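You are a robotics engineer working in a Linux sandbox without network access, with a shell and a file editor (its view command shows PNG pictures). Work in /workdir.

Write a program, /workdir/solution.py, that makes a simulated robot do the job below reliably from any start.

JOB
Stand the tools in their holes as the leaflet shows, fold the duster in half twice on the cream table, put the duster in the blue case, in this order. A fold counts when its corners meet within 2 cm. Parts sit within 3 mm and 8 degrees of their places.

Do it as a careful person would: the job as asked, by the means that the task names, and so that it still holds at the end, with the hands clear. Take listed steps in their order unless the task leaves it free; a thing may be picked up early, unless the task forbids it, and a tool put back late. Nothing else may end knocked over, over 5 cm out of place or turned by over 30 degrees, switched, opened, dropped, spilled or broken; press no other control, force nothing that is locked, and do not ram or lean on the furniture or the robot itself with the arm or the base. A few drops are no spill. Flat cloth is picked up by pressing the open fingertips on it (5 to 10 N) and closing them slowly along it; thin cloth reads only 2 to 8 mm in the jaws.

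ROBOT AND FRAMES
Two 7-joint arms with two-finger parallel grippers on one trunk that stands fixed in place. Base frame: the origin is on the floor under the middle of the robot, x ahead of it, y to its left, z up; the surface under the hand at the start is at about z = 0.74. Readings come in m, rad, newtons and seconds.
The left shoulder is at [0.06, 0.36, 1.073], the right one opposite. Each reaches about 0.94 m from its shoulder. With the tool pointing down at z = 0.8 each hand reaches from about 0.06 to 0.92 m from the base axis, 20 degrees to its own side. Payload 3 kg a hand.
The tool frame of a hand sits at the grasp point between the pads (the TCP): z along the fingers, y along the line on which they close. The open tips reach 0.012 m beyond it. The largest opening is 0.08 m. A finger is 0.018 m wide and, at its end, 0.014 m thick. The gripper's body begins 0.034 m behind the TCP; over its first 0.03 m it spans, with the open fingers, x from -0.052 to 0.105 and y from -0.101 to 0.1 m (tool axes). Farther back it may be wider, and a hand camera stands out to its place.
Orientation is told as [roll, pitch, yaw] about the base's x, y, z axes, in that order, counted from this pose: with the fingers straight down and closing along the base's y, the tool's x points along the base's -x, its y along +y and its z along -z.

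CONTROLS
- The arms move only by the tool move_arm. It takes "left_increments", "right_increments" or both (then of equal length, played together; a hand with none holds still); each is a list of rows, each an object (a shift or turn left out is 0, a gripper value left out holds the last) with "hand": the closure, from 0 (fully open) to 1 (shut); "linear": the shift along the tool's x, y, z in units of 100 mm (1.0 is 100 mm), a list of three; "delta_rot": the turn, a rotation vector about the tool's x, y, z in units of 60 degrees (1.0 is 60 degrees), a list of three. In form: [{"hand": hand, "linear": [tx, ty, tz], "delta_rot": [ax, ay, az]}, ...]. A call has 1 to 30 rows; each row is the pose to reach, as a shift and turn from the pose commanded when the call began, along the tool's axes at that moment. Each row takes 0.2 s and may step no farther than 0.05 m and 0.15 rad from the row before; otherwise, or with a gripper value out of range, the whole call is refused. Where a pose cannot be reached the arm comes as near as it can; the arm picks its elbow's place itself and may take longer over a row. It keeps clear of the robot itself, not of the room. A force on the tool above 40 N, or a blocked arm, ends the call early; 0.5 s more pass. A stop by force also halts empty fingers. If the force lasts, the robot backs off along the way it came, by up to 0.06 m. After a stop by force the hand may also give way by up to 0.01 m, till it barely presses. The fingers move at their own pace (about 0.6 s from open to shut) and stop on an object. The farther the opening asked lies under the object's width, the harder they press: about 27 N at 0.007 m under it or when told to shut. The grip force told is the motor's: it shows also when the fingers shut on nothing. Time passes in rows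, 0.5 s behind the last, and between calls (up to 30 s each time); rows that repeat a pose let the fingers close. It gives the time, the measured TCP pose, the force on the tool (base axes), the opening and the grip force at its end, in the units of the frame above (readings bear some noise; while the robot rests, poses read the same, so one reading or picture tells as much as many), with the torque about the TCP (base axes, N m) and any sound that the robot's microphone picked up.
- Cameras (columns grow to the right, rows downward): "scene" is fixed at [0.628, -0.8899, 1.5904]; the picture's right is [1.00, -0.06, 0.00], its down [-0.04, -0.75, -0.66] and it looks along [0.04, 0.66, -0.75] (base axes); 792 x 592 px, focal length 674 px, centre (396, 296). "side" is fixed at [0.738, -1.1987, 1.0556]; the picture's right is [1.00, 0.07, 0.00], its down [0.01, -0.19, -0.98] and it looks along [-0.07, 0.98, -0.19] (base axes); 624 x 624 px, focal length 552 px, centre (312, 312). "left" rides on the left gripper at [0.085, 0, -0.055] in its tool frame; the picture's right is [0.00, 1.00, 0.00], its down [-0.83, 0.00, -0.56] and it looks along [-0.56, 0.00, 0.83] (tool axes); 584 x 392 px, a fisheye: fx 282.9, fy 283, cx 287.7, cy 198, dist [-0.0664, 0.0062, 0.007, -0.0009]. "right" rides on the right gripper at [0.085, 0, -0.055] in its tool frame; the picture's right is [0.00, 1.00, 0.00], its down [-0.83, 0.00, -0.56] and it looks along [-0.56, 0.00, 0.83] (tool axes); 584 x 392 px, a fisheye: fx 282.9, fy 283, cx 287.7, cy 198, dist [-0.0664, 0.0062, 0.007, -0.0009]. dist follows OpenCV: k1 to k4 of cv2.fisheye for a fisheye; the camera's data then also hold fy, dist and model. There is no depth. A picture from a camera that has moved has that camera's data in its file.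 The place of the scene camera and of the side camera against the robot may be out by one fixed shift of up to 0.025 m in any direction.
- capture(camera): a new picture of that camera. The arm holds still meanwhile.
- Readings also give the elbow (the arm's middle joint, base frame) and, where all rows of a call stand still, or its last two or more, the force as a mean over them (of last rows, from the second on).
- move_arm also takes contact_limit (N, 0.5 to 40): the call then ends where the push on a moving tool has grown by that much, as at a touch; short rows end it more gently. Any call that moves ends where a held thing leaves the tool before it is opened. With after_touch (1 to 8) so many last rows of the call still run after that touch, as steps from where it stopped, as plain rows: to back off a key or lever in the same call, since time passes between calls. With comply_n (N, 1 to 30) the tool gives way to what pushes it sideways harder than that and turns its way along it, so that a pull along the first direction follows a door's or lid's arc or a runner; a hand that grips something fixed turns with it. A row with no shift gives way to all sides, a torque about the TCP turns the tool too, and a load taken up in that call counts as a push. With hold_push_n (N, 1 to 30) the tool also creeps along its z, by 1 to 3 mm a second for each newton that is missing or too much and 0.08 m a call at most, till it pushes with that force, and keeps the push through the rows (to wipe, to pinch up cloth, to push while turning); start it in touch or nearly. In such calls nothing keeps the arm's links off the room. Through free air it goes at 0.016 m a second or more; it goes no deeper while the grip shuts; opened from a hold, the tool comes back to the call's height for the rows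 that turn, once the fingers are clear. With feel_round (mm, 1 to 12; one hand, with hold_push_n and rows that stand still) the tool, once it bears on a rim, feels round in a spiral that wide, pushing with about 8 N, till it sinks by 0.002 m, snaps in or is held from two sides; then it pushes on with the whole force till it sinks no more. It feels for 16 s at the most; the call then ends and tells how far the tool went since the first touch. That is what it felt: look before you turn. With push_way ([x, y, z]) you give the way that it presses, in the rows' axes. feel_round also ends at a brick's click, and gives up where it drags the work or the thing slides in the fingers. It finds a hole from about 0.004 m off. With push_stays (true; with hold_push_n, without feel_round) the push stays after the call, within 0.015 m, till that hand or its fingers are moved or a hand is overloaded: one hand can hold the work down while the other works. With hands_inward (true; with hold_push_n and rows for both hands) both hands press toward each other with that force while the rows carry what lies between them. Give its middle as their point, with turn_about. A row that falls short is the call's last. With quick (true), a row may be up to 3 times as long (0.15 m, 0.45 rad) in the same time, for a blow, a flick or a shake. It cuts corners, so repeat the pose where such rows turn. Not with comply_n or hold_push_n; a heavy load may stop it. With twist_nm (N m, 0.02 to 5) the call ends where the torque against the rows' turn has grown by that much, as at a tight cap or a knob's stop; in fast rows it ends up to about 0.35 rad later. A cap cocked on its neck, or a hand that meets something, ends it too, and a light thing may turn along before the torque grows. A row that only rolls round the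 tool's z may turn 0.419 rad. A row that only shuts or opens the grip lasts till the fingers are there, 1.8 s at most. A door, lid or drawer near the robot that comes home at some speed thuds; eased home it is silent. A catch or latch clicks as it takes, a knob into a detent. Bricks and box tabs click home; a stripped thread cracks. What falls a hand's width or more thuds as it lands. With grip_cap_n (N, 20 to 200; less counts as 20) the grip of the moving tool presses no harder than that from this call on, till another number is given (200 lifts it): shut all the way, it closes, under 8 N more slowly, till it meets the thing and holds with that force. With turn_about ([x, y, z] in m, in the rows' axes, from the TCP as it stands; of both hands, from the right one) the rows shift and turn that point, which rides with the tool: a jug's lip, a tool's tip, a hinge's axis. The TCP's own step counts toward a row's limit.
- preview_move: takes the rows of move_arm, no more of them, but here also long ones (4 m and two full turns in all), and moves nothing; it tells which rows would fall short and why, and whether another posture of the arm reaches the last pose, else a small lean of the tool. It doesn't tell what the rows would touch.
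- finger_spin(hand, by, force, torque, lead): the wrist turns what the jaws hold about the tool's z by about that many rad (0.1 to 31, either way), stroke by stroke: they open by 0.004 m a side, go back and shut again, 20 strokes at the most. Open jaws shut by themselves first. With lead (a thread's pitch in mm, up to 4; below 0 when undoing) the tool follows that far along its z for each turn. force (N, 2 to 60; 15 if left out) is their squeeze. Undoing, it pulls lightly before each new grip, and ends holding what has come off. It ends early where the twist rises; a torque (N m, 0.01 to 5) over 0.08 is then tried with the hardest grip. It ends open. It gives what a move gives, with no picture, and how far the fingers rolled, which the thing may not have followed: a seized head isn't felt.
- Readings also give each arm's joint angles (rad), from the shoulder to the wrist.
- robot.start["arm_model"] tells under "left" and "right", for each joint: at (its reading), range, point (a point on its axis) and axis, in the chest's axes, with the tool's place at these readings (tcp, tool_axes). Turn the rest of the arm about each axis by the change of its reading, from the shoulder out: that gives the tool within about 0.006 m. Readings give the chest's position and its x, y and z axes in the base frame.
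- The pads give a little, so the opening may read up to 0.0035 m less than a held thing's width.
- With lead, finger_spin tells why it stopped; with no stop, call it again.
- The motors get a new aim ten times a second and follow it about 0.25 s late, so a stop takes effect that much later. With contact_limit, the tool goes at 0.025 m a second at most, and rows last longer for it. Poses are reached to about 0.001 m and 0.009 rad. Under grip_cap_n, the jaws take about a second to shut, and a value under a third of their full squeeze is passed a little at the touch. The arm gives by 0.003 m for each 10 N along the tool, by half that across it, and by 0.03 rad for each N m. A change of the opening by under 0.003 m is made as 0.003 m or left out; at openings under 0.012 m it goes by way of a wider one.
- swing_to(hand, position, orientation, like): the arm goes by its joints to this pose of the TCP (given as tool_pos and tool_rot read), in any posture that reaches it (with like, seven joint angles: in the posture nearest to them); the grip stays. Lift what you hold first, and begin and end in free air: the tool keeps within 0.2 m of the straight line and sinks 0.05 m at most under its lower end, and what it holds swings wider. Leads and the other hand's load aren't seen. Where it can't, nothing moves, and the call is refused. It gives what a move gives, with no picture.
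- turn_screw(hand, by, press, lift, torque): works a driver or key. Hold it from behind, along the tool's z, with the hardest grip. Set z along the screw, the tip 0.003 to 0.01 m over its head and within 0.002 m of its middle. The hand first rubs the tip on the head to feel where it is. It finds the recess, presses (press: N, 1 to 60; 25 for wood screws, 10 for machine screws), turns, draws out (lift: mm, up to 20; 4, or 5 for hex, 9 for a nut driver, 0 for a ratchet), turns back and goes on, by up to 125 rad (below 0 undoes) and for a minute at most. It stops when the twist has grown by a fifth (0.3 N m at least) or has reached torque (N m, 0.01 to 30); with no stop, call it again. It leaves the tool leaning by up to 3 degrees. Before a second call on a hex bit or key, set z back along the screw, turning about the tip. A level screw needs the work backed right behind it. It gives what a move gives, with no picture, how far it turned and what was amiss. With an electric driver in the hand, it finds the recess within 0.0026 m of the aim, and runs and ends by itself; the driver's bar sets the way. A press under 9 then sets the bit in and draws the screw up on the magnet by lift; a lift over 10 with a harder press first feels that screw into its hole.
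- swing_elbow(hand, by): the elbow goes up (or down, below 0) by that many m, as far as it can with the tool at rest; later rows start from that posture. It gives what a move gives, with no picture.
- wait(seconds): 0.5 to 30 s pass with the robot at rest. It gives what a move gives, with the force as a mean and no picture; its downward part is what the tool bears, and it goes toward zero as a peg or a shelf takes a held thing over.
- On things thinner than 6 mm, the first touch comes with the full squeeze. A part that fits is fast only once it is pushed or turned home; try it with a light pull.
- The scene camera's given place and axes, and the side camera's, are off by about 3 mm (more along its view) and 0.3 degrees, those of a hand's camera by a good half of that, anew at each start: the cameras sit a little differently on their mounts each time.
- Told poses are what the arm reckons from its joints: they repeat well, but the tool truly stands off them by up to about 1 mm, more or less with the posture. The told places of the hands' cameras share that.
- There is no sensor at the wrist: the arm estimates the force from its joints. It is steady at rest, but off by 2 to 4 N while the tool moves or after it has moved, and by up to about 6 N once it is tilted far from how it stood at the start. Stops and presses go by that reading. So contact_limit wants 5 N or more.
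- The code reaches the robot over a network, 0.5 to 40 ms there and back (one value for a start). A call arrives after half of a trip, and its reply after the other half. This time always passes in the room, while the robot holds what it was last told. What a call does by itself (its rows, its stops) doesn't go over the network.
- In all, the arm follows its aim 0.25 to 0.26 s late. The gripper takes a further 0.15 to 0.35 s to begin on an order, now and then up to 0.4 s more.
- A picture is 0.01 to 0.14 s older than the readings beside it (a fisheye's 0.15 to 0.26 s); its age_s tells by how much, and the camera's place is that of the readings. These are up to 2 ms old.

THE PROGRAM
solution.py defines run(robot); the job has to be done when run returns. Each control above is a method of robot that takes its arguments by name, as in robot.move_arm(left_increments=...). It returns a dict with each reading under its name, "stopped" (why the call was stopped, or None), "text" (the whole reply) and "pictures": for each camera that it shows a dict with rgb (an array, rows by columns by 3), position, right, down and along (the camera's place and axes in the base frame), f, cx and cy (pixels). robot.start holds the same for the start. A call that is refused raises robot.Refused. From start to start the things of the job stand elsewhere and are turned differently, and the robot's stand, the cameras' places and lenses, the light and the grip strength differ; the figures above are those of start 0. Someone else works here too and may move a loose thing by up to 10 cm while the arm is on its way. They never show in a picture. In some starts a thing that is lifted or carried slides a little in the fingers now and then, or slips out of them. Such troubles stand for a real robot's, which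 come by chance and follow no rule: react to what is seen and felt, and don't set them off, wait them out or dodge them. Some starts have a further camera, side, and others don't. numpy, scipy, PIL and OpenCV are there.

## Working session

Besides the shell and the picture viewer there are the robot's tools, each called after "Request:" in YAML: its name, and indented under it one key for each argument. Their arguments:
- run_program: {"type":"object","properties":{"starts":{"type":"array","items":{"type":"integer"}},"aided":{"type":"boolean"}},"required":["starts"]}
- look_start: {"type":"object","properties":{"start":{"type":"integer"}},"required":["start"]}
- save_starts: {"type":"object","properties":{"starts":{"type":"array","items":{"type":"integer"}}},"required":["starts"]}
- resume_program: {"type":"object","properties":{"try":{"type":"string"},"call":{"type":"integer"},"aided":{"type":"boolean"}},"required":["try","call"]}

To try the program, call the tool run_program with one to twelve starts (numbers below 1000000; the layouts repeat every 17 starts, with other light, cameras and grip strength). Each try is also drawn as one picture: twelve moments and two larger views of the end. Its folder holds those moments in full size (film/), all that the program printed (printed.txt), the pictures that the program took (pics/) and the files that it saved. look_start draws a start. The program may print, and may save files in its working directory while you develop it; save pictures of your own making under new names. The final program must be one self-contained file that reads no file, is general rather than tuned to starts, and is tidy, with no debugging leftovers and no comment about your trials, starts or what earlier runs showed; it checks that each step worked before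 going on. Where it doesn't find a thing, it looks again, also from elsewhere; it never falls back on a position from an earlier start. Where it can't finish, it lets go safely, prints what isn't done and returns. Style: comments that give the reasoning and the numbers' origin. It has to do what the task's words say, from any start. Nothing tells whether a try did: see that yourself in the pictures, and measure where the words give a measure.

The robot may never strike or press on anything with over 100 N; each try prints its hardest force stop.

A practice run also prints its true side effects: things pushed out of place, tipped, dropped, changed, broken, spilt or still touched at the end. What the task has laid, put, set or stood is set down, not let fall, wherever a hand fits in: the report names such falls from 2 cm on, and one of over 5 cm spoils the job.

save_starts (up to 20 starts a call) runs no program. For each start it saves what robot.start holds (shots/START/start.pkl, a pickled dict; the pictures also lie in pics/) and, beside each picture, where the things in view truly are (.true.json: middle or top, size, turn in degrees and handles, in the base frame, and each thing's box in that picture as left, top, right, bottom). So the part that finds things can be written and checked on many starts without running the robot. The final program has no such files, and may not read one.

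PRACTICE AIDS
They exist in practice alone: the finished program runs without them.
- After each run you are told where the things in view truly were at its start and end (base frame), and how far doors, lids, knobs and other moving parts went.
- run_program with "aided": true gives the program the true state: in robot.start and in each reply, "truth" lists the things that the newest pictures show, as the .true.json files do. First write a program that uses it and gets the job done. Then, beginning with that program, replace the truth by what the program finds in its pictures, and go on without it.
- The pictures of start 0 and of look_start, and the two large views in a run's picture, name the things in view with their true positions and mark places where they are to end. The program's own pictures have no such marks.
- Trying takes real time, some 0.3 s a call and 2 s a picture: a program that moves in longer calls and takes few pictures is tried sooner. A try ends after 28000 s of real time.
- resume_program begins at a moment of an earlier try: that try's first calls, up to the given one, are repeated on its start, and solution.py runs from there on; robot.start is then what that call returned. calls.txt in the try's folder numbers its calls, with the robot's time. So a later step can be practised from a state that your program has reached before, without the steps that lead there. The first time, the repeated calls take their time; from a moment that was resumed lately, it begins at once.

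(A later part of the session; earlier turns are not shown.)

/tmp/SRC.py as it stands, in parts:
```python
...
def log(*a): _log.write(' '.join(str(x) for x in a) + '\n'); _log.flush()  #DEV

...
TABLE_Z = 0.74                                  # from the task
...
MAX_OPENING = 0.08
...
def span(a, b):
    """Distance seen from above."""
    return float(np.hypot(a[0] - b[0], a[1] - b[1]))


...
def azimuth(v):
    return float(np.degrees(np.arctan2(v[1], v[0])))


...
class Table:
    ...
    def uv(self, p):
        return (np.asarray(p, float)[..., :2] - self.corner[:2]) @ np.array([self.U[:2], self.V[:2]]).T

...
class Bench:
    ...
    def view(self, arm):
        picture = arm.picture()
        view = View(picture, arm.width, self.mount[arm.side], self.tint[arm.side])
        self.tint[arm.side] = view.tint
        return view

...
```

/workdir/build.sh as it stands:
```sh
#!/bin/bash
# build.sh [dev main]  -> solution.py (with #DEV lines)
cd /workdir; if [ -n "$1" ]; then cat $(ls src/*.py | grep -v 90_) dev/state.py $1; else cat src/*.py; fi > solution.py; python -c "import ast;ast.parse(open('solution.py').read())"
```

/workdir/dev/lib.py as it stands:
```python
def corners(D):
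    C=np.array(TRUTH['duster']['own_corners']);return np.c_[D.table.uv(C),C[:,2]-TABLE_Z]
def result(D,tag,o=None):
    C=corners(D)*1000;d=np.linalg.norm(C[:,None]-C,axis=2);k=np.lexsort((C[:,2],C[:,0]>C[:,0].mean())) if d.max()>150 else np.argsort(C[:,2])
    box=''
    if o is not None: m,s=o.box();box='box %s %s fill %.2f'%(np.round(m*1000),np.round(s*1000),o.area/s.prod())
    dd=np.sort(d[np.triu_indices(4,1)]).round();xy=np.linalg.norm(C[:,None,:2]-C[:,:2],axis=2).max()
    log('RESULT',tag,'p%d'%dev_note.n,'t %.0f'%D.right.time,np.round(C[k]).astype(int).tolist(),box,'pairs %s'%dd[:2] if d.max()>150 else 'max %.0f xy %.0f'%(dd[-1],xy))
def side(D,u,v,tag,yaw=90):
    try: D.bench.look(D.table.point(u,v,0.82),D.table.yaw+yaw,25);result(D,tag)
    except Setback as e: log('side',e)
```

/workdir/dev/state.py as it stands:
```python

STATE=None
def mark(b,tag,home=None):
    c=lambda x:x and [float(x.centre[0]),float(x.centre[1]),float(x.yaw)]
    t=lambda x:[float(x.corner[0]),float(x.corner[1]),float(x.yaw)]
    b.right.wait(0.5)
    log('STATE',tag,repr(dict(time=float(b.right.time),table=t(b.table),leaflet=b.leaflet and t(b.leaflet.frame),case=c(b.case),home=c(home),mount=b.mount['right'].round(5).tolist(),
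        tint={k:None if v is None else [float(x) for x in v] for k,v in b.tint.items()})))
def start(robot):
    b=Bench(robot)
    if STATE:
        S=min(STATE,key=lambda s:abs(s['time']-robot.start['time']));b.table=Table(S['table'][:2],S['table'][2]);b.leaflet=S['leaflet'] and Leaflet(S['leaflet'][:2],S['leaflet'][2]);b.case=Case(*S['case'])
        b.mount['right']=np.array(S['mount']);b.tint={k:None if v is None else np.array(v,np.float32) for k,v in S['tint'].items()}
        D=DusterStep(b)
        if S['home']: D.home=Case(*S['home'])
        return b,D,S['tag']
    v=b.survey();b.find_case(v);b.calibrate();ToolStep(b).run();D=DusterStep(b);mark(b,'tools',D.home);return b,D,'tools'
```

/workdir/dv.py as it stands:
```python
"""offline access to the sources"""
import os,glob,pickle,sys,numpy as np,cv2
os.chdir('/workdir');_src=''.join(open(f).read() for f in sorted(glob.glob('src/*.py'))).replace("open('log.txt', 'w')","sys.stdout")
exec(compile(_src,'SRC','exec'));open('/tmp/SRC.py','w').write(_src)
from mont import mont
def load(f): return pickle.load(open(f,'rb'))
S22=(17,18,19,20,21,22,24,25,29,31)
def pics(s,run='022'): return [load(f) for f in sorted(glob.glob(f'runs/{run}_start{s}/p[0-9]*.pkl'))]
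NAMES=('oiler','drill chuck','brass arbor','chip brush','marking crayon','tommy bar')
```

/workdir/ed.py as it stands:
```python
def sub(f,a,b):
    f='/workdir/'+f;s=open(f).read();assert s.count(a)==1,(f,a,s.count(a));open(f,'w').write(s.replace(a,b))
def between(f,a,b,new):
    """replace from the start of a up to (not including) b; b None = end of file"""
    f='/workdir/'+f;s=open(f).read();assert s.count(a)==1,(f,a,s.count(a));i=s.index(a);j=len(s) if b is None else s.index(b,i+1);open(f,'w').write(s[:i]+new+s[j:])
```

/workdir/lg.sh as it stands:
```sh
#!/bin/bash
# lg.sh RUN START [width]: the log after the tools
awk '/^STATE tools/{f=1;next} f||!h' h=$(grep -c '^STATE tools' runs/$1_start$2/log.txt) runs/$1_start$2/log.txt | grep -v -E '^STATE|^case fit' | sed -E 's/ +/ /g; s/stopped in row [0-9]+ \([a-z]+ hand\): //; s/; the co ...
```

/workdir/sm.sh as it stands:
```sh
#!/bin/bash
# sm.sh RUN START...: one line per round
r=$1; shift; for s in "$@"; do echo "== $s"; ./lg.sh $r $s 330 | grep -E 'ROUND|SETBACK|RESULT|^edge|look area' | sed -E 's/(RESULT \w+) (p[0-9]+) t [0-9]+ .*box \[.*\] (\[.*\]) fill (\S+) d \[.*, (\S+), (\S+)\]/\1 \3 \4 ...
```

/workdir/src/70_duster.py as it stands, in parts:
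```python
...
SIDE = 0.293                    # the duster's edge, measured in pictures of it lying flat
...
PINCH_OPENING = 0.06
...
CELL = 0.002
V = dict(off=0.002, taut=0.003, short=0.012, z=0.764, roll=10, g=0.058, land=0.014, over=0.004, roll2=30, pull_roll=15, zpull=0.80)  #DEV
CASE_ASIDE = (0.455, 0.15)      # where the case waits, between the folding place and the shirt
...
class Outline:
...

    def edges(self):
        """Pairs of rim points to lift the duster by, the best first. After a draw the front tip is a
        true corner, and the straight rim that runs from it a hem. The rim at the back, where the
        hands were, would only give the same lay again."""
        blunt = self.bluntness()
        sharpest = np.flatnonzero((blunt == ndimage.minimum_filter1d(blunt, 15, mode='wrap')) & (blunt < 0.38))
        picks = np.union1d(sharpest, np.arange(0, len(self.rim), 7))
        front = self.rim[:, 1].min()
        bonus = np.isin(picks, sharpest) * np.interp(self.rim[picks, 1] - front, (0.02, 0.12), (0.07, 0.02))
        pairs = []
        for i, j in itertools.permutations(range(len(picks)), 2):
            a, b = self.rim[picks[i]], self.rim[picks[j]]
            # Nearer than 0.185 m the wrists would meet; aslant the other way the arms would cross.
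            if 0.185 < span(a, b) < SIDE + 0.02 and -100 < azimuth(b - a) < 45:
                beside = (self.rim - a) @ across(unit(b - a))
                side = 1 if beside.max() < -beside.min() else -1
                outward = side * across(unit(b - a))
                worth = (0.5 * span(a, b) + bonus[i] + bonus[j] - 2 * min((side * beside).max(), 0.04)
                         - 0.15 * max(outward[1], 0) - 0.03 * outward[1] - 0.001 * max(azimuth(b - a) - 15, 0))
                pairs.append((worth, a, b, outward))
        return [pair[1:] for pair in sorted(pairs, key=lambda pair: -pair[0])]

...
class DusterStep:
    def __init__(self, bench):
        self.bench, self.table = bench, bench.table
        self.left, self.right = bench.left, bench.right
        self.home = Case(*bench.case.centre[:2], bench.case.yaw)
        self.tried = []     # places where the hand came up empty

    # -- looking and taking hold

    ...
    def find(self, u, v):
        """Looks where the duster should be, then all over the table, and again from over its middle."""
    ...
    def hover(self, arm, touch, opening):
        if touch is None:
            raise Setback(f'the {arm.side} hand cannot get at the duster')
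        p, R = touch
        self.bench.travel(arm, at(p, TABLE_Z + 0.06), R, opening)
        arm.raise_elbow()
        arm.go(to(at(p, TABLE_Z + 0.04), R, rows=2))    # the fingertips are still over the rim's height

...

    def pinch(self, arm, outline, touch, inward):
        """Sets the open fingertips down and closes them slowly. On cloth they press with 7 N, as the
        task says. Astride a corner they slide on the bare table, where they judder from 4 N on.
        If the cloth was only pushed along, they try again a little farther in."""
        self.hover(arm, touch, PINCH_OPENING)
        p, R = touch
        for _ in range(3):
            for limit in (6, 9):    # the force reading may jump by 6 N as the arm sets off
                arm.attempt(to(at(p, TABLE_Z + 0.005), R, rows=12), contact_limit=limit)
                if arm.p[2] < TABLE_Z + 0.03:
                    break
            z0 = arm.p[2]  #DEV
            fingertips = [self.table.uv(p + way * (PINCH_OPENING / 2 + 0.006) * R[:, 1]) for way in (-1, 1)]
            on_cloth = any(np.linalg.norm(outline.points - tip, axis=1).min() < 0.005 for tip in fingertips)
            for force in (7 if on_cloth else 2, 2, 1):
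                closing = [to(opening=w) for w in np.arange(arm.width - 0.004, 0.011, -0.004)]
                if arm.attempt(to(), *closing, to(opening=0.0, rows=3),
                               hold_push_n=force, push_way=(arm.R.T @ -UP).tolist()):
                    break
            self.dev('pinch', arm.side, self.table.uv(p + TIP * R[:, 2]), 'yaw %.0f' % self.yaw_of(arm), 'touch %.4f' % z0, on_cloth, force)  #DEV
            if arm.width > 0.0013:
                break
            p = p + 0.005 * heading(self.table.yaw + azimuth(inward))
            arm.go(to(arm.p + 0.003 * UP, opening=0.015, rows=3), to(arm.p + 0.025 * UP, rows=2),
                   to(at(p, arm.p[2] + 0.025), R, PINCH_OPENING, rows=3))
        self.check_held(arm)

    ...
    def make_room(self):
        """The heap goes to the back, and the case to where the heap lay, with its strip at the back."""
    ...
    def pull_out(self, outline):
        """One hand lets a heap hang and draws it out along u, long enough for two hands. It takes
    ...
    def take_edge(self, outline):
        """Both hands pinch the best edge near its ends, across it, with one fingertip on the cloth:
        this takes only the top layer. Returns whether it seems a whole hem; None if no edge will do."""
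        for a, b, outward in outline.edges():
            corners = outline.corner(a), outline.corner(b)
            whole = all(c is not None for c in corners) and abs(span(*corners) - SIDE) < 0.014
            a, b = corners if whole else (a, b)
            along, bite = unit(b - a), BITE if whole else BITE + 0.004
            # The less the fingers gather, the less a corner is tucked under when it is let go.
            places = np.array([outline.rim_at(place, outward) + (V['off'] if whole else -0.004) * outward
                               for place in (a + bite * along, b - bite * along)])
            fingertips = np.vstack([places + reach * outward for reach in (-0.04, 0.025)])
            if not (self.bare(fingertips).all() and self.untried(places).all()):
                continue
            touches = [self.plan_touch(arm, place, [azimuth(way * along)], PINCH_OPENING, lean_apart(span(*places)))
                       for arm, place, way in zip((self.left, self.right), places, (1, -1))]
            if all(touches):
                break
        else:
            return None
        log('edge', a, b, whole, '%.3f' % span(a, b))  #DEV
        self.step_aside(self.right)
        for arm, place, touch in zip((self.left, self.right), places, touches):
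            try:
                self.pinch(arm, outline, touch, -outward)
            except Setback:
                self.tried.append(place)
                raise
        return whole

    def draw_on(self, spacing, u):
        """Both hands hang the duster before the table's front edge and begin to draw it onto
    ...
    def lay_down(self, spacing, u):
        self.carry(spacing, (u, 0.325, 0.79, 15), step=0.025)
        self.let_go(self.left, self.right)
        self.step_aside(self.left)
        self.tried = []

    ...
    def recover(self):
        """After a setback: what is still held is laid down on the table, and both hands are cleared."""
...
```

View /workdir/v/b.png

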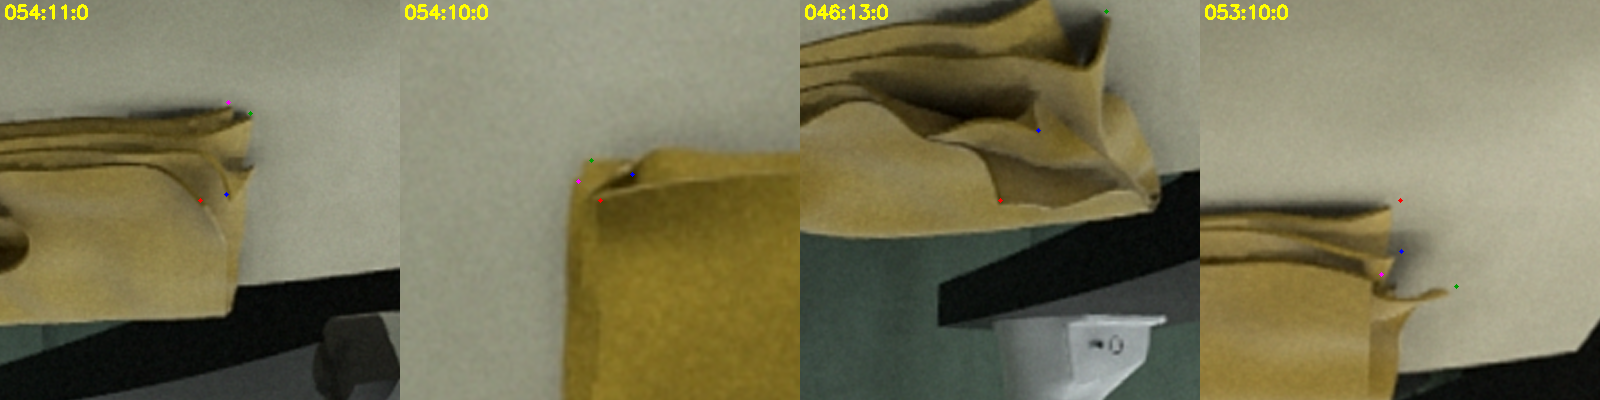

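View /workdir/v/a.png

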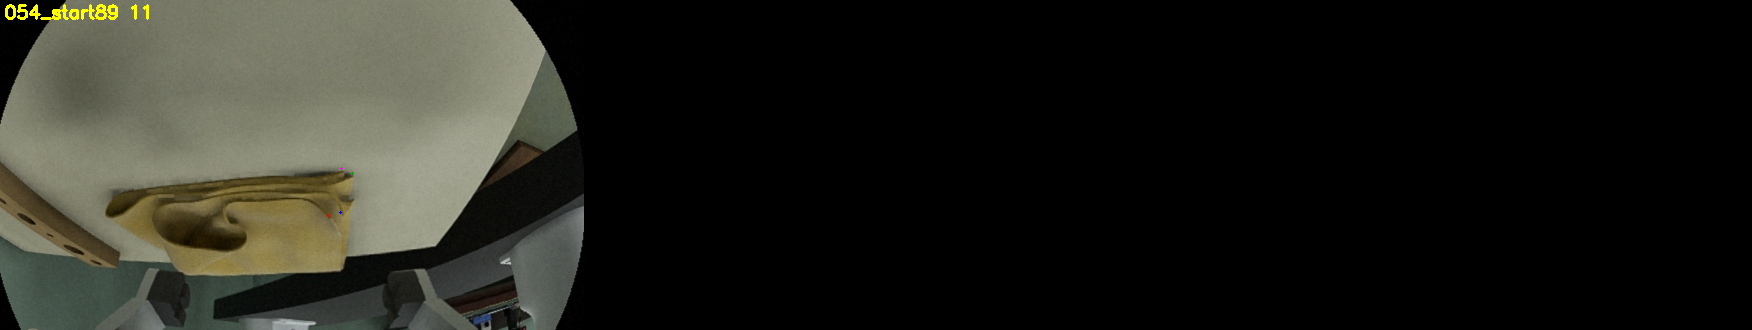

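```bash
cd /workdir; cp src/70_duster.py dev/old70c.py; python - <<'E'
from ed import *
f='src/70_duster.py'
sub(f,"V = dict(off=0.002,","V = dict(gather=0.046,")
sub(f,"    def edges(self):","    def edges(self, sideways=False):")
sub(f,"- 0.001 * max(azimuth(b - a) - 15, 0))","- 0.001 * max(azimuth(b - a) - 15, 0)\n                         + 0.3 * sideways * (abs(outward[0]) > 0.9))")
sub(f,"    def pinch(self, arm, outline, touch, inward):","    def pinch(self, arm, outline, touch, inward, opening=PINCH_OPENING):")
sub(f,"self.hover(arm, touch, PINCH_OPENING)","self.hover(arm, touch, opening)")
sub(f,"way * (PINCH_OPENING / 2 + 0.006)","way * (opening / 2 + 0.006)")
sub(f,"R, PINCH_OPENING, rows=3))","R, opening, rows=3))")
sub(f,"""        for a, b, outward in outline.edges():
""","""        # A flap along one side stays in the jaws round after round; lifted by a side edge, it falls open.
        stuck = 0.65 * SIDE ** 2 < outline.area < min(self.last_area + 0.05 * SIDE ** 2, 0.9 * SIDE ** 2)
        self.last_area = 0 if stuck else outline.area
        opening = min(V['gather'] + 0.012, MAX_OPENING)
        for a, b, outward in outline.edges(stuck):
""")
sub(f,"(V['off'] if whole else -0.004) * outward","(opening / 2 - V['gather']) * outward")
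sub(f,"for reach in (-0.04, 0.025)]","for reach in (-opening / 2 - 0.01, opening / 2 - 0.005)]")
sub(f,"[azimuth(way * along)], PINCH_OPENING,","[azimuth(way * along)], opening,")
sub(f,"self.pinch(arm, outline, touch, -outward)","self.pinch(arm, outline, touch, -outward, opening)")
sub(f,"'%.3f' % span(a, b))","'%.3f' % span(a, b), 'stuck' * stuck, V['gather'])")
sub(f,"        self.tried = []     # places where the hand came up empty\n","        self.tried = []     # places where the hand came up empty\n        self.last_area = 0  # of the duster before the last round of spreading\n")
E
cat > dev/m13.py <<'E'
def run(robot):
    b,D,tag=start(robot);L,R=D.left,D.right
    if tag=='tools': D.make_room();mark(b,'room',D.home)
    k=int(abs(robot.start['left_tool_pos'][0])*1e4);flat=False
    while b.right.time<1000:
        try:
            log('ROUND %.0f'%b.right.time)
            o=D.find(0.17,0.19);C=corners(D);F=C[np.argsort(C[:,1])[:2]];F=F[np.argsort(F[:,0])];flat=o.area>0.88*SIDE**2 and span(*F)>0.27
            log('FRONT',flat,'span %.0f'%(1000*np.linalg.norm(F[0]-F[1])),'z',(F[:,2]*1000).round())
            V['gather']=(0.038,0.046,0.056,0.066)[k%4] if flat else 0.046;k+=flat
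            whole=D.take_edge(o)
            if whole is None: D.pull_out(o);continue
            w0=L.width,R.width;s=span(L.p,R.p)-(0.004 if not whole else -0.002)
            if flat: mark(b,'held',D.home)
            D.draw_on(s,0.175)
            if flat:
                b.view(R);C=corners(D);T=C[np.argsort(C[:,2])[2:]];T=T[np.argsort(T[:,0])]
                log('TRIAL',V['gather'],whole,np.round(np.r_[w0,L.width,R.width]*1e4),((T-[np.r_[D.table.uv(a.p),a.p[2]-TABLE_Z] for a in (L,R)])*1000).round().tolist(),'hem %.0f'%(1000*span(*T)))
            D.lay_down(s,0.175)
        except Setback as e:
            log('SETBACK',e)
            if 'not found' in str(e): return
            try: D.recover()
            except Setback as e: log('SETBACK2',e)
E
./build.sh "dev/lib.py dev/m13.py"
```

```text
(no output)
```

Request:
run_program:
  starts: [85,86,87,88,89,90,92,93,94,95]
  aided: true

```text
start 85: the program ran to its end; ended at 1012 s after 423 calls; force stops 0; side effects: none; picture: runs/055_start85/film.png
truly, at the start (base frame, m): blue case middle [0.538, -0.242, 0.753], turned 122.0 degrees; oiler middle [0.638, 0.034, 0.778], turned -115.0 degrees; drill chuck middle [0.712, -0.083, 0.766], turned 164.0 degrees; brass arbor middle [0.765, -0.104, 0.767], turned 131.0 degrees; chip brush middle [0.583, -0.033, 0.787], turned -45.0 degrees; marking crayon middle [0.677, -0.127, 0.781], turned -45.0 degrees; tommy bar middle [0.631, -0.081, 0.778], turned -45.0 degrees; duster middle [0.742, -0.396, 0.761], its own corners [[0.752, -0.294, 0.741], [0.797, -0.377, 0.741], [0.753, -0.467, 0.789], [0.679, -0.348, 0.75]], 22% lying open; cream table top [0.993, -0.47, 0.74], turned -45.0 degrees; blue case inside top [0.558, -0.23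, 0.744], turned 122.0 degrees; tool block middle [0.641, -0.091, 0.749], turned -45.0 degrees
truly, at the end (base frame, m): blue case middle [0.727, -0.449, 0.753], turned -43.0 degrees; oiler middle [0.736, -0.33, 0.784], turned 31.0 degrees; drill chuck middle [0.763, -0.356, 0.772], turned 129.0 degrees; brass arbor middle [0.787, -0.378, 0.773], turned -109.0 degrees; chip brush middle [0.81, -0.398, 0.787], turned 69.0 degrees; marking crayon middle [0.829, -0.417, 0.781], turned 48.0 degrees; tommy bar middle [0.848, -0.435, 0.778], turned 38.0 degrees; duster middle [0.581, -0.187, 0.746], its own corners [[0.741, -0.236, 0.743], [0.594, -0.371, 0.756], [0.389, -0.173, 0.75], [0.538, -0.055, 0.755]], 77% lying open; cream table top [0.993, -0.47, 0.74], turned -45.0 degrees; blue case inside top [0.712, -0.466, 0.744], turned -43.0 degrees; tool block middle [0.641, -0.091, 0.749], turned -45.0 degrees; leaflet middle [1.028, -0.249, 0.873], turned -53.0 degrees; blue work t-shirt middle [1.004, -0.569, 0.784], its own corners (two of the hem, then the upper outer ends) [[0.944, -0.64, 0.743], [0.998, -0.549, 0.742], [1.034, -0.714, 0.752], [0.914, -0.575, 0.741]], the middle of its top edge [1.103, -0.515, 0.745], 12% lying open

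start 86: the program ran to its end; ended at 1009 s after 447 calls; force stops 5, the hardest at 40 N; side effects: none; picture: runs/055_start86/film.png
truly, at the start (base frame, m): blue case middle [0.568, -0.175, 0.753], turned -147.0 degrees; oiler middle [0.672, 0.031, 0.778], turned 37.0 degrees; drill chuck middle [0.724, -0.018, 0.766], turned 129.0 degrees; brass arbor middle [0.653, 0.096, 0.767], turned 30.0 degrees; chip brush middle [0.583, 0.038, 0.787], turned -45.0 degrees; marking crayon middle [0.677, -0.056, 0.781], turned -45.0 degrees; tommy bar middle [0.631, -0.011, 0.778], turned -45.0 degrees; duster middle [0.742, -0.326, 0.761], its own corners [[0.752, -0.223, 0.741], [0.797, -0.306, 0.741], [0.753, -0.396, 0.789], [0.679, -0.277, 0.75]], 22% lying open; cream table top [0.993, -0.4, 0.74], turned -45.0 degrees; blue case inside top [0.555, -0.155, 0.744], turned -147.0 degrees; tool block middle [0.641, -0.02, 0.749], turned -45.0 degrees
truly, at the end (base frame, m): blue case middle [0.726, -0.381, 0.753], turned -44.0 degrees; oiler middle [0.736, -0.262, 0.784], turned 130.0 degrees; drill chuck middle [0.763, -0.288, 0.772], turned 62.0 degrees; brass arbor middle [0.787, -0.311, 0.773], turned 163.0 degrees; chip brush middle [0.808, -0.332, 0.787], turned 26.0 degrees; marking crayon middle [0.828, -0.351, 0.781], turned 29.0 degrees; tommy bar middle [0.846, -0.369, 0.778], turned 38.0 degrees; duster middle [0.577, -0.124, 0.745], its own corners [[0.729, -0.179, 0.743], [0.577, -0.323, 0.747], [0.378, -0.103, 0.741], [0.534, 0.025, 0.743]], 79% lying open; cream table top [0.993, -0.4, 0.74], turned -45.0 degrees; blue case inside top [0.71, -0.398, 0.744], turned -44.0 degrees; tool block middle [0.64, -0.02, 0.749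], turned -45.0 degrees; leaflet middle [0.999, -0.128, 0.873], turned -44.0 degrees; blue work t-shirt middle [1.004, -0.498, 0.784], its own corners (two of the hem, then the upper outer ends) [[0.944, -0.569, 0.743], [0.999, -0.479, 0.742], [1.034, -0.643, 0.752], [0.914, -0.504, 0.741]], the middle of its top edge [1.103, -0.444, 0.745], 12% lying open

start 87: the program ran to its end; ended at 1023 s after 442 calls; force stops 3, the hardest at 40 N; side effects: none; picture: runs/055_start87/film.png
truly, at the start (base frame, m): blue case middle [0.539, -0.249, 0.753], turned 62.0 degrees; oiler middle [0.575, 0.05, 0.778], turned 8.0 degrees; drill chuck middle [0.722, -0.067, 0.766], turned -166.0 degrees; brass arbor middle [0.655, 0.139, 0.767], turned -58.0 degrees; chip brush middle [0.58, 0.004, 0.787], turned -40.0 degrees; marking crayon middle [0.682, -0.082, 0.781], turned -40.0 degrees; tommy bar middle [0.633, -0.041, 0.778], turned -40.0 degrees; duster middle [0.703, -0.361, 0.762], its own corners [[0.692, -0.26, 0.743], [0.762, -0.342, 0.741], [0.701, -0.425, 0.794], [0.628, -0.316, 0.768]], 22% lying open; cream table top [0.958, -0.435, 0.74], turned -45.0 degrees; blue case inside top [0.56, -0.259, 0.744], turned 62.0 degrees; tool block middle [0.643, -0.049, 0.749], turned -40.0 degrees
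truly, at the end (base frame, m): blue case middle [0.689, -0.418, 0.753], turned -44.0 degrees; oiler middle [0.699, -0.3, 0.784], turned -128.0 degrees; drill chuck middle [0.726, -0.324, 0.772], turned 157.0 degrees; brass arbor middle [0.749, -0.347, 0.773], turned -26.0 degrees; chip brush middle [0.771, -0.368, 0.787], turned 4.0 degrees; marking crayon middle [0.791, -0.387, 0.781], turned 14.0 degrees; tommy bar middle [0.809, -0.407, 0.778], turned -146.0 degrees; duster middle [0.554, -0.178, 0.743], its own corners [[0.532, 0.012, 0.752], [0.358, -0.193, 0.741], [0.575, -0.381, 0.746], [0.719, -0.189, 0.759]], 88% lying open; cream table top [0.958, -0.435, 0.74], turned -45.0 degrees; blue case inside top [0.673, -0.435, 0.744], turned -44.0 degrees; tool block middle [0.643, -0.049, 0.749], turned -40.0 degrees; leaflet middle [1.026, -0.203, 0.873], turned -47.0 degrees

start 88: the program ran to its end; ended at 1038 s after 468 calls; force stops 6, the hardest at 40 N; side effects: none; picture: runs/055_start88/film.png
truly, at the start (base frame, m): blue case middle [0.455, -0.21, 0.753], turned 31.0 degrees; oiler middle [0.58, -0.033, 0.778], turned -86.0 degrees; drill chuck middle [0.467, 0.01, 0.766], turned -67.0 degrees; brass arbor middle [0.588, 0.136, 0.767], turned -123.0 degrees; chip brush middle [0.497, -0.022, 0.787], turned -45.0 degrees; marking crayon middle [0.591, -0.117, 0.781], turned -45.0 degrees; tommy bar middle [0.546, -0.072, 0.778], turned -45.0 degrees; duster middle [0.61, -0.317, 0.759], its own corners [[0.64, -0.204, 0.744], [0.67, -0.294, 0.741], [0.599, -0.395, 0.741], [0.489, -0.349, 0.741]], 29% lying open; cream table top [0.887, -0.435, 0.74], turned -45.0 degrees; blue case inside top [0.467, -0.23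, 0.744], turned 31.0 degrees; tool block middle [0.555, -0.081, 0.749], turned -45.0 degrees; leaflet middle [0.934, -0.207, 0.873], turned -51.0 degrees; blue work t-shirt middle [0.898, -0.534, 0.784], its own corners (two of the hem, then the upper outer ends) [[0.838, -0.605, 0.743], [0.892, -0.514, 0.742], [0.928, -0.679, 0.752], [0.808, -0.54, 0.741]], the middle of its top edge [0.997, -0.479, 0.745], 12% lying open
truly, at the end (base frame, m): blue case middle [0.618, -0.418, 0.753], turned -44.0 degrees; oiler middle [0.629, -0.3, 0.784], turned -152.0 degrees; drill chuck middle [0.656, -0.324, 0.772], turned 77.0 degrees; brass arbor middle [0.618, 0.151, 0.748], turned -68.0 degrees; chip brush middle [0.701, -0.369, 0.787], turned -116.0 degrees; marking crayon middle [0.721, -0.387, 0.781], turned 69.0 degrees; tommy bar middle [0.536, -0.107, 0.757], turned -83.0 degrees; duster middle [0.459, -0.116, 0.75], its own corners [[0.298, -0.126, 0.752], [0.459, -0.293, 0.753], [0.599, -0.183, 0.753], [0.411, -0.002, 0.745]], 67% lying open; cream table top [0.887, -0.435, 0.74], turned -45.0 degrees; blue case inside top [0.602, -0.434, 0.744], turned -44.0 degrees; tool block middle [0.555, -0.08, 0.749], turned -45.0 degrees; leaflet middle [0.934, -0.207, 0.873], turned -51.0 degrees

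start 89: the program ran to its end; ended at 1022 s after 457 calls; force stops 5, the hardest at 40 N; side effects: none; picture: runs/055_start89/film.png
truly, at the start (base frame, m): blue case middle [0.447, -0.242, 0.753], turned -46.0 degrees; oiler middle [0.524, -0.049, 0.784], turned -44.0 degrees; drill chuck middle [0.635, -0.088, 0.766], turned 68.0 degrees; brass arbor middle [0.616, -0.138, 0.773], turned -44.0 degrees; chip brush middle [0.499, -0.025, 0.787], turned -44.0 degrees; marking crayon middle [0.595, -0.117, 0.781], turned -44.0 degrees; tommy bar middle [0.548, -0.073, 0.778], turned -44.0 degrees; duster middle [0.62, -0.355, 0.755], its own corners [[0.659, -0.246, 0.741], [0.687, -0.33, 0.741], [0.621, -0.457, 0.741], [0.51, -0.356, 0.741]], 33% lying open; cream table top [0.923, -0.47, 0.74], turned -45.0 degrees; blue case inside top [0.43, -0.258, 0.744], turned -46.0 degrees; tool block middle [0.558, -0.082, 0.749], turned -44.0 degrees
truly, at the end (base frame, m): blue case middle [0.658, -0.447, 0.753], turned -41.0 degrees; oiler middle [0.663, -0.328, 0.784], turned -88.0 degrees; drill chuck middle [0.69, -0.353, 0.772], turned -17.0 degrees; brass arbor middle [0.715, -0.374, 0.773], turned -59.0 degrees; chip brush middle [0.737, -0.393, 0.787], turned -10.0 degrees; marking crayon middle [0.758, -0.412, 0.781], turned 18.0 degrees; tommy bar middle [0.778, -0.428, 0.778], turned 93.0 degrees; duster middle [0.503, -0.222, 0.744], its own corners [[0.491, -0.017, 0.763], [0.301, -0.23, 0.747], [0.515, -0.43, 0.741], [0.694, -0.208, 0.751]], 99% lying open; cream table top [0.923, -0.47, 0.74], turned -45.0 degrees; blue case inside top [0.643, -0.465, 0.744], turned -41.0 degrees; tool block middle [0.557, -0.083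, 0.749], turned -43.0 degrees; leaflet middle [0.941, -0.218, 0.873], turned -50.0 degrees; blue work t-shirt middle [0.933, -0.569, 0.784], its own corners (two of the hem, then the upper outer ends) [[0.873, -0.64, 0.743], [0.928, -0.549, 0.742], [0.964, -0.714, 0.752], [0.843, -0.575, 0.741]], the middle of its top edge [1.032, -0.515, 0.745], 12% lying open

start 90: the program ran to its end; ended at 1054 s after 464 calls; force stops 5, the hardest at 40 N; side effects: none; picture: runs/055_start90/film.png
truly, at the start (base frame, m): blue case middle [0.493, -0.043, 0.753], turned -39.0 degrees; oiler middle [0.631, 0.256, 0.778], turned -125.0 degrees; drill chuck middle [0.619, 0.073, 0.772], turned -45.0 degrees; brass arbor middle [0.7, 0.069, 0.767], turned -169.0 degrees; chip brush middle [0.547, 0.144, 0.787], turned -45.0 degrees; marking crayon middle [0.641, 0.05, 0.781], turned -45.0 degrees; tommy bar middle [0.596, 0.095, 0.778], turned -45.0 degrees; duster middle [0.705, -0.143, 0.759], its own corners [[0.704, -0.045, 0.741], [0.761, -0.122, 0.741], [0.708, -0.202, 0.741], [0.665, -0.069, 0.754]], 22% lying open; cream table top [0.958, -0.294, 0.74], turned -45.0 degrees; blue case inside top [0.479, -0.061, 0.744], turned -39.0 degrees; tool block middle [0.605, 0.086, 0.749], turned -45.0 degrees
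truly, at the end (base frame, m): blue case middle [0.693, -0.276, 0.753], turned -44.0 degrees; oiler middle [0.703, -0.158, 0.784], turned -120.0 degrees; drill chuck middle [0.73, -0.183, 0.772], turned 82.0 degrees; brass arbor middle [0.753, -0.206, 0.773], turned 106.0 degrees; chip brush middle [0.776, -0.227, 0.787], turned -18.0 degrees; marking crayon middle [0.795, -0.246, 0.781], turned 30.0 degrees; tommy bar middle [0.814, -0.264, 0.778], turned 120.0 degrees; duster middle [0.505, -0.021, 0.746], its own corners [[0.692, 0.001, 0.746], [0.523, -0.213, 0.754], [0.297, -0.035, 0.744], [0.548, 0.062, 0.752]], 84% lying open; cream table top [0.958, -0.294, 0.74], turned -45.0 degrees; blue case inside top [0.677, -0.293, 0.744], turned -44.0 degrees; tool block middle [0.605, 0.086, 0.749], turned -45.0 degrees; leaflet middle [0.953, -0.06, 0.873], turned -44.0 degrees

start 92: the program ran to its end; ended at 1052 s after 466 calls; force stops 3, the hardest at 40 N; side effects: none; picture: runs/055_start92/film.png
truly, at the start (base frame, m): blue case middle [0.496, -0.111, 0.753], turned -136.0 degrees; oiler middle [0.63, -0.042, 0.778], turned -89.0 degrees; drill chuck middle [0.565, 0.083, 0.766], turned -112.0 degrees; brass arbor middle [0.579, 0.135, 0.767], turned 46.0 degrees; chip brush middle [0.64, 0.121, 0.787], turned -53.0 degrees; marking crayon middle [0.72, 0.014, 0.781], turned -53.0 degrees; tommy bar middle [0.682, 0.066, 0.778], turned -53.0 degrees; duster middle [0.742, -0.255, 0.761], its own corners [[0.752, -0.153, 0.741], [0.797, -0.235, 0.741], [0.753, -0.325, 0.789], [0.679, -0.206, 0.75]], 22% lying open; cream table top [0.993, -0.329, 0.74], turned -45.0 degrees; blue case inside top [0.48, -0.094, 0.744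], turned -136.0 degrees; tool block middle [0.69, 0.055, 0.749], turned -53.0 degrees
truly, at the end (base frame, m): blue case middle [0.726, -0.31, 0.753], turned -44.0 degrees; oiler middle [0.736, -0.191, 0.784], turned -6.0 degrees; drill chuck middle [0.763, -0.217, 0.772], turned -40.0 degrees; brass arbor middle [0.787, -0.239, 0.773], turned 59.0 degrees; chip brush middle [0.809, -0.26, 0.787], turned 24.0 degrees; marking crayon middle [0.828, -0.279, 0.781], turned 31.0 degrees; tommy bar middle [0.847, -0.297, 0.778], turned 33.0 degrees; duster middle [0.581, -0.036, 0.746], its own corners [[0.683, -0.072, 0.742], [0.56, 0.041, 0.753], [0.388, -0.079, 0.741], [0.636, -0.213, 0.751]], 68% lying open; cream table top [0.993, -0.329, 0.74], turned -45.0 degrees; blue case inside top [0.71, -0.326, 0.744], turned -44.0 degrees; tool block middle [0.69, 0.055, 0.749], turned -53.0 degrees; leaflet middle [1.006, -0.117, 0.873], turned -48.0 degrees

start 93: the program ran to its end; ended at 1011 s after 443 calls; force stops 7, the hardest at 40 N; side effects: none; picture: runs/055_start93/film.png
truly, at the start (base frame, m): blue case middle [0.442, -0.234, 0.753], turned 143.0 degrees; oiler middle [0.424, -0.027, 0.778], turned 161.0 degrees; drill chuck middle [0.5, -0.062, 0.766], turned 56.0 degrees; brass arbor middle [0.599, -0.105, 0.767], turned -112.0 degrees; chip brush middle [0.522, 0.025, 0.787], turned -45.0 degrees; marking crayon middle [0.617, -0.069, 0.781], turned -45.0 degrees; tommy bar middle [0.572, -0.024, 0.778], turned -45.0 degrees; duster middle [0.624, -0.335, 0.756], its own corners [[0.644, -0.23, 0.749], [0.683, -0.308, 0.741], [0.647, -0.399, 0.741], [0.51, -0.345, 0.749]], 32% lying open; cream table top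 [0.887, -0.435, 0.74], turned -45.0 degrees; blue case inside top [0.456, -0.216, 0.744], turned 143.0 degrees; tool block middle [0.581, -0.033, 0.749], turned -45.0 degrees; leaflet middle [0.915, -0.163, 0.873], turned -44.0 degrees
truly, at the end (base frame, m): blue case middle [0.62, -0.418, 0.753], turned -46.0 degrees; oiler middle [0.635, -0.299, 0.784], turned -69.0 degrees; drill chuck middle [0.661, -0.326, 0.772], turned 149.0 degrees; brass arbor middle [0.684, -0.351, 0.773], turned -62.0 degrees; chip brush middle [0.705, -0.372, 0.787], turned 51.0 degrees; marking crayon middle [0.724, -0.392, 0.781], turned 33.0 degrees; tommy bar middle [0.74, -0.408, 0.778], turned 51.0 degrees; duster middle [0.459, -0.152, 0.744], its own corners [[0.651, -0.172, 0.756], [0.486, -0.023, 0.766], [0.263, -0.128, 0.745], [0.444, -0.353, 0.741]], 86% lying open; cream table top [0.887, -0.435, 0.74], turned -45.0 degrees; blue case inside top [0.604, -0.434, 0.744], turned -46.0 degrees; tool block middle [0.581, -0.033, 0.749], turned -45.0 degrees; leaflet middle [0.915, -0.163, 0.873], turned -44.0 degrees

start 94: the program ran to its end; ended at 1020 s after 469 calls; force stops 3, the hardest at 40 N; side effects: none; picture: runs/055_start94/film.png
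truly, at the start (base frame, m): blue case middle [0.485, -0.133, 0.753], turned -35.0 degrees; oiler middle [0.594, 0.093, 0.778], turned 102.0 degrees; drill chuck middle [0.708, -0.003, 0.766], turned 119.0 degrees; brass arbor middle [0.641, 0.067, 0.767], turned 103.0 degrees; chip brush middle [0.546, 0.063, 0.787], turned -43.0 degrees; marking crayon middle [0.642, -0.029, 0.781], turned -43.0 degrees; tommy bar middle [0.596, 0.015, 0.778], turned -43.0 degrees; duster middle [0.707, -0.29, 0.761], its own corners [[0.717, -0.188, 0.741], [0.762, -0.271, 0.741], [0.718, -0.361, 0.789], [0.643, -0.241, 0.75]], 22% lying open; cream table top [0.958, -0.364, 0.74], turned -45.0 degrees; blue case inside top [0.472, -0.152, 0.744], turned -35.0 degrees
truly, at the end (base frame, m): blue case middle [0.69, -0.347, 0.753], turned -44.0 degrees; oiler middle [0.702, -0.228, 0.784], turned 93.0 degrees; drill chuck middle [0.728, -0.254, 0.772], turned -172.0 degrees; brass arbor middle [0.752, -0.277, 0.773], turned 163.0 degrees; chip brush middle [0.773, -0.298, 0.787], turned -13.0 degrees; marking crayon middle [0.793, -0.316, 0.781], turned 28.0 degrees; tommy bar middle [0.811, -0.335, 0.778], turned -24.0 degrees; duster middle [0.537, -0.096, 0.746], its own corners [[0.33, -0.081, 0.743], [0.531, -0.297, 0.752], [0.729, -0.113, 0.756], [0.535, 0.09, 0.772]], 92% lying open; cream table top [0.958, -0.364, 0.74], turned -45.0 degrees; blue case inside top [0.674, -0.363, 0.744], turned -44.0 degrees; tool block middle [0.605, 0.006, 0.749], turned -43.0 degrees; leaflet middle [0.948, -0.114, 0.873], turned -40.0 degrees; blue work t-shirt middle [0.969, -0.463, 0.784], its own corners (two of the hem, then the upper outer ends) [[0.909, -0.534, 0.743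], [0.963, -0.443, 0.742], [0.999, -0.608, 0.752], [0.879, -0.469, 0.741]], the middle of its top edge [1.068, -0.409, 0.745], 12% lying open

start 95: the program ran to its end; ended at 1021 s after 478 calls; force stops 2, the hardest at 40 N; side effects: none; picture: runs/055_start95/film.png
truly, at the start (base frame, m): blue case middle [0.512, -0.219, 0.753], turned 124.0 degrees; oiler middle [0.572, -0.022, 0.784], turned -45.0 degrees; drill chuck middle [0.697, -0.062, 0.766], turned 108.0 degrees; brass arbor middle [0.627, -0.013, 0.767], turned -116.0 degrees; chip brush middle [0.547, 0.003, 0.787], turned -45.0 degrees; marking crayon middle [0.641, -0.091, 0.781], turned -45.0 degrees; tommy bar middle [0.596, -0.046, 0.778], turned -45.0 degrees; duster middle [0.707, -0.361, 0.761], its own corners [[0.717, -0.259, 0.741], [0.762, -0.341, 0.741], [0.718, -0.431, 0.789], [0.643, -0.312, 0.75]], 22% lying open; cream table top [0.958, -0.435, 0.74], turned -45.0 degrees; blue case inside top [0.531, -0.206, 0.744], turned 124.0 degrees; tool block middle [0.605, -0.055, 0.749], turned -45.0 degrees
truly, at the end (base frame, m): blue case middle [0.693, -0.416, 0.753], turned -44.0 degrees; oiler middle [0.704, -0.296, 0.784], turned 67.0 degrees; drill chuck middle [0.713, -0.022, 0.75], turned 161.0 degrees; brass arbor middle [0.754, -0.345, 0.773], turned 73.0 degrees; chip brush middle [0.776, -0.366, 0.787], turned 55.0 degrees; marking crayon middle [0.795, -0.385, 0.781], turned 44.0 degrees; tommy bar middle [0.814, -0.404, 0.778], turned 37.0 degrees; duster middle [0.544, -0.171, 0.745], its own corners [[0.338, -0.178, 0.743], [0.532, 0.017, 0.776], [0.741, -0.15, 0.741], [0.56, -0.373, 0.741]], 92% lying open; cream table top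 [0.958, -0.435, 0.74], turned -45.0 degrees; blue case inside top [0.677, -0.432, 0.744], turned -44.0 degrees; tool block middle [0.605, -0.055, 0.749], turned -45.0 degrees; leaflet middle [0.963, -0.164, 0.873], turned -46.0 degrees; blue work t-shirt middle [0.969, -0.534, 0.784], its own corners (two of the hem, then the upper outer ends) [[0.909, -0.605, 0.743], [0.963, -0.514, 0.742], [0.999, -0.678, 0.752], [0.879, -0.54, 0.741]], the middle of its top edge [1.068, -0.479, 0.745], 12% lying open
```

```bash
cd /workdir; for s in 85 86 87 88 89 90 92 93 94 95; do echo "== $s"; ./lg.sh 055 $s 300 | grep -E '^FRONT True|^TRIAL|SETBACK' | cut -c1-130; done
```

```text
== 85
FRONT True span 287 z [5. 1.]
TRIAL 0.056 False [33. 33. 36. 30.] [[-21.0, 4.0, -5.0], [2.0, -1.0, -14.0]] hem 219
FRONT True span 277 z [17. 2.]
TRIAL 0.066 False [40. 40. 40. 40.] [[-3.0, -1.0, 2.0], [6.0, -1.0, -12.0]] hem 262
== 86
SETBACK the right arm did not get where it should
SETBACK the right arm did not get where it should
SETBACK the hands did not get where they should
== 87
FRONT True span 289 z [1. 1.]
TRIAL 0.046 True [21. 37. 21. 37.] [[-4.0, -1.0, -2.0], [4.0, -0.0, -10.0]] hem 278
FRONT True span 286 z [3. 1.]
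SETBACK the hands did not get where they should
== 88
SETBACK the right hand does not hold the duster
== 89
SETBACK the right arm did not get where it should
FRONT True span 285 z [19. 1.]
TRIAL 0.056 True [ 30. 110. 28. 108.] [[5.0, -0.0, -1.0], [9.0, -4.0, -12.0]] hem 273
FRONT True span 283 z [16. 1.]
TRIAL 0.066 True [32. 30. 32. 30.] [[-6.0, -1.0, -6.0], [9.0, -0.0, -11.0]] hem 281
FRONT True span 282 z [6. 1.]
TRIAL 0.038 True [18. 21. 18. 21.] [[-11.0, -0.0, -4.0], [-1.0, -0.0, -13.0]] hem 281
== 90
FRONT True span 287 z [12. 6.]
TRIAL 0.038 False [18. 25. 18. 25.] [[0.0, -15.0, -81.0], [3.0, 0.0, -15.0]] hem 166
== 92
FRONT True span 283 z [-14. 1.]
TRIAL 0.038 False [24. 46. 24. 24.] [[-28.0, -8.0, -18.0], [20.0, -6.0, 4.0]] hem 271
FRONT True span 284 z [5. 1.]
TRIAL 0.046 True [30. 22. 27. 22.] [[-5.0, -1.0, -3.0], [5.0, 0.0, -5.0]] hem 283
FRONT True span 295 z [1. 1.]
TRIAL 0.056 True [24. 35. 24. 24.] [[-7.0, 0.0, -2.0], [6.0, 0.0, -3.0]] hem 289
FRONT True span 289 z [12. 1.]
TRIAL 0.066 True [32. 38. 30. 38.] [[-4.0, -0.0, 0.0], [5.0, -1.0, -12.0]] hem 285
== 93
SETBACK the right hand does not hold the duster
SETBACK the right arm did not get where it should
== 94
SETBACK the right arm did not get where it should
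FRONT True span 290 z [ 1. 14.]
TRIAL 0.038 True [25. 17. 23. 17.] [[-1.0, -0.0, -12.0], [8.0, -0.0, -2.0]] hem 284
FRONT True span 296 z [7. 9.]
TRIAL 0.046 True [29. 25. 29. 25.] [[-11.0, -1.0, -14.0], [-1.0, -1.0, 2.0]] hem 282
FRONT True span 293 z [ 1. 11.]
TRIAL 0.056 True [27. 29. 27. 29.] [[-2.0, -1.0, -13.0], [5.0, -0.0, 1.0]] hem 283
FRONT True span 295 z [ 4. 11.]
TRIAL 0.066 True [30. 27. 30. 27.] [[-8.0, 0.0, -14.0], [4.0, -0.0, 4.0]] hem 286
FRONT True span 294 z [ 1. 11.]
TRIAL 0.038 True [25. 47. 23. 17.] [[-6.0, -1.0, -14.0], [9.0, -1.0, -12.0]] hem 289
== 95
SETBACK the right arm did not get where it should
FRONT True span 289 z [5. 1.]
TRIAL 0.046 True [26. 69. 26. 26.] [[-4.0, 0.0, -3.0], [9.0, -0.0, -11.0]] hem 281
FRONT True span 294 z [5. 9.]
TRIAL 0.056 True [92. 33. 26. 33.] [[-7.0, -0.0, -6.0], [6.0, -0.0, 3.0]] hem 287
FRONT True span 293 z [14. 1.]
SETBACK the hands did not get where they should
SETBACK the hands did not get where they should
```

```bash
cd /workdir; N=16 ./sm.sh 055 85 86 87 88 90 93 | cut -c1-120; python cm.py 055_start94,055_start92,055_start89,055_start95 'FRONT' 5 7
```

```text
== 85
p29 0.19 p31 0.19 p32 0.19 
 360 p35 0.05 p36 0.19 
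 386 p37 0.18 p38 0.16 
 424 p39 0.27 e False 0.230 0.046 
 484 p40 0.44 e False 0.189 0.046 
 544 p41 0.64 e False 0.186 0.046 
 603 p42 0.81 e False 0.290 0.046 
 660 p43 0.86 e True 0.286 0.046 
 718 p44 0.86 e False 0.198 stuck 0.046 
 777 p45 0.84 e True 0.286 0.046 
 830 p46 0.89 e False 0.226 stuck 0.056 
 898 p48 0.76 e True 0.283 0.046 
 947 p49 0.89 e False 0.289 0.066 

== 86
p29 0.19 p31 0.18 p32 0.19 
 306 p34 0.09 p35 0.19 
 335 p36 0.16 p37 0.14 
 370 p38 0.31 e False 0.263 0.046 
 426 p39 0.38 
 452 p40 0.26 e False 0.249 0.046 
 501 p41 0.65 e False 0.219 0.046 ! right arm did not get where it should 
 538 p42 0.65 e False 0.190 0.046 ! right arm did not get where it should 
 569 p43 0.63 e False 0.189 0.046 ! hands did not get where they should 
 618 p44 0.64 e False 0.215 0.046 
 677 p45 0.71 e False 0.234 0.046 
 728 p46 0.82 e False 0.258 0.046 
 782 p47 0.78 e False 0.198 stuck 0.046 
 844 p48 0.71 e False 0.246 0.046 
 896 p49 0.79 e True 0.299 0.046 
 955 p50 0.86 e True 0.293 0.046 

== 87
p29 0.20 p31 0.13 p32 0.14 
 319 p34 0.06 p35 0.14 
 342 p36 0.16 p37 0.15 
 376 p38 0.22 e False 0.220 0.046 
 426 p39 0.35 e False 0.188 0.046 
 484 p40 0.52 e False 0.217 0.046 
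 548 p41 0.58 e False 0.246 0.046 
 612 p42 0.87 e True 0.291 0.046 
 671 p43 0.95 e True 0.293 0.046 
 731 p45 0.88 e False 0.212 stuck 0.056 ! hands did not get where they should 
 794 p46 0.37 e False 0.242 0.046 
 852 p47 0.67 e False 0.201 0.046 
 913 p48 0.67 e False 0.210 stuck 0.046 
 974 p49 0.80 e False 0.262 0.046 

== 88
p48 0.28 p50 0.19 p51 0.17 
 431 p53 0.07 p54 0.17 
 459 p55 0.24 p56 0.20 
 495 p57 0.21 e False 0.230 0.046 
 551 p58 0.56 e False 0.188 0.046 
 608 p59 0.54 e False 0.230 0.046 
 675 p60 0.41 e False 0.215 0.046 
 737 p61 0.42 e False 0.196 0.046 ! right lost 
 797 p62 0.26 e False 0.243 0.046 
 855 p63 0.54 e False 0.189 0.046 
 912 p64 0.72 e False 0.236 0.046 
 973 p65 0.73 e False 0.216 stuck 0.046 

== 90
p29 0.19 p31 0.14 p32 0.14 
 298 p34 0.07 p35 0.14 
 325 p36 0.13 p37 0.13 
 358 p38 0.18 e False 0.201 0.046 
 410 p39 0.33 
 446 p40 0.28 e False 0.252 0.046 
 499 p41 0.35 
 528 p42 0.26 e False 0.233 0.046 
 590 p43 0.25 
 623 p44 0.23 e False 0.190 0.046 
 677 p45 0.33 
 710 p46 0.34 e False 0.253 0.046 
 762 p47 0.51 e False 0.190 0.046 
 821 p48 0.78 e True 0.295 0.046 
 877 p49 0.82 e False 0.204 stuck 0.046 
 937 p50 0.86 e False 0.273 0.046 

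== 93
p29 0.31 p31 0.19 p32 0.18 
 349 p36 0.07 p37 0.17 
 377 p38 0.28 e False 0.190 0.046 
 432 p39 0.37 
 464 p40 0.26 e False 0.209 0.046 
 528 p41 0.32 p42 0.30 ! right lost 
 555 p43 0.32 p44 0.30 
 592 p45 0.23 e False 0.216 0.046 
 648 p46 0.35 p47 0.32 
 685 p48 0.25 e False 0.243 0.046 
 737 p49 0.65 e False 0.246 0.046 ! right arm did not get where it should 
 776 p50 0.65 e False 0.208 stuck 0.046 
 834 p51 0.83 e True 0.287 0.046 
 894 p52 0.87 e False 0.196 stuck 0.046 
 960 p53 0.78 e False 0.247 0.046 
```

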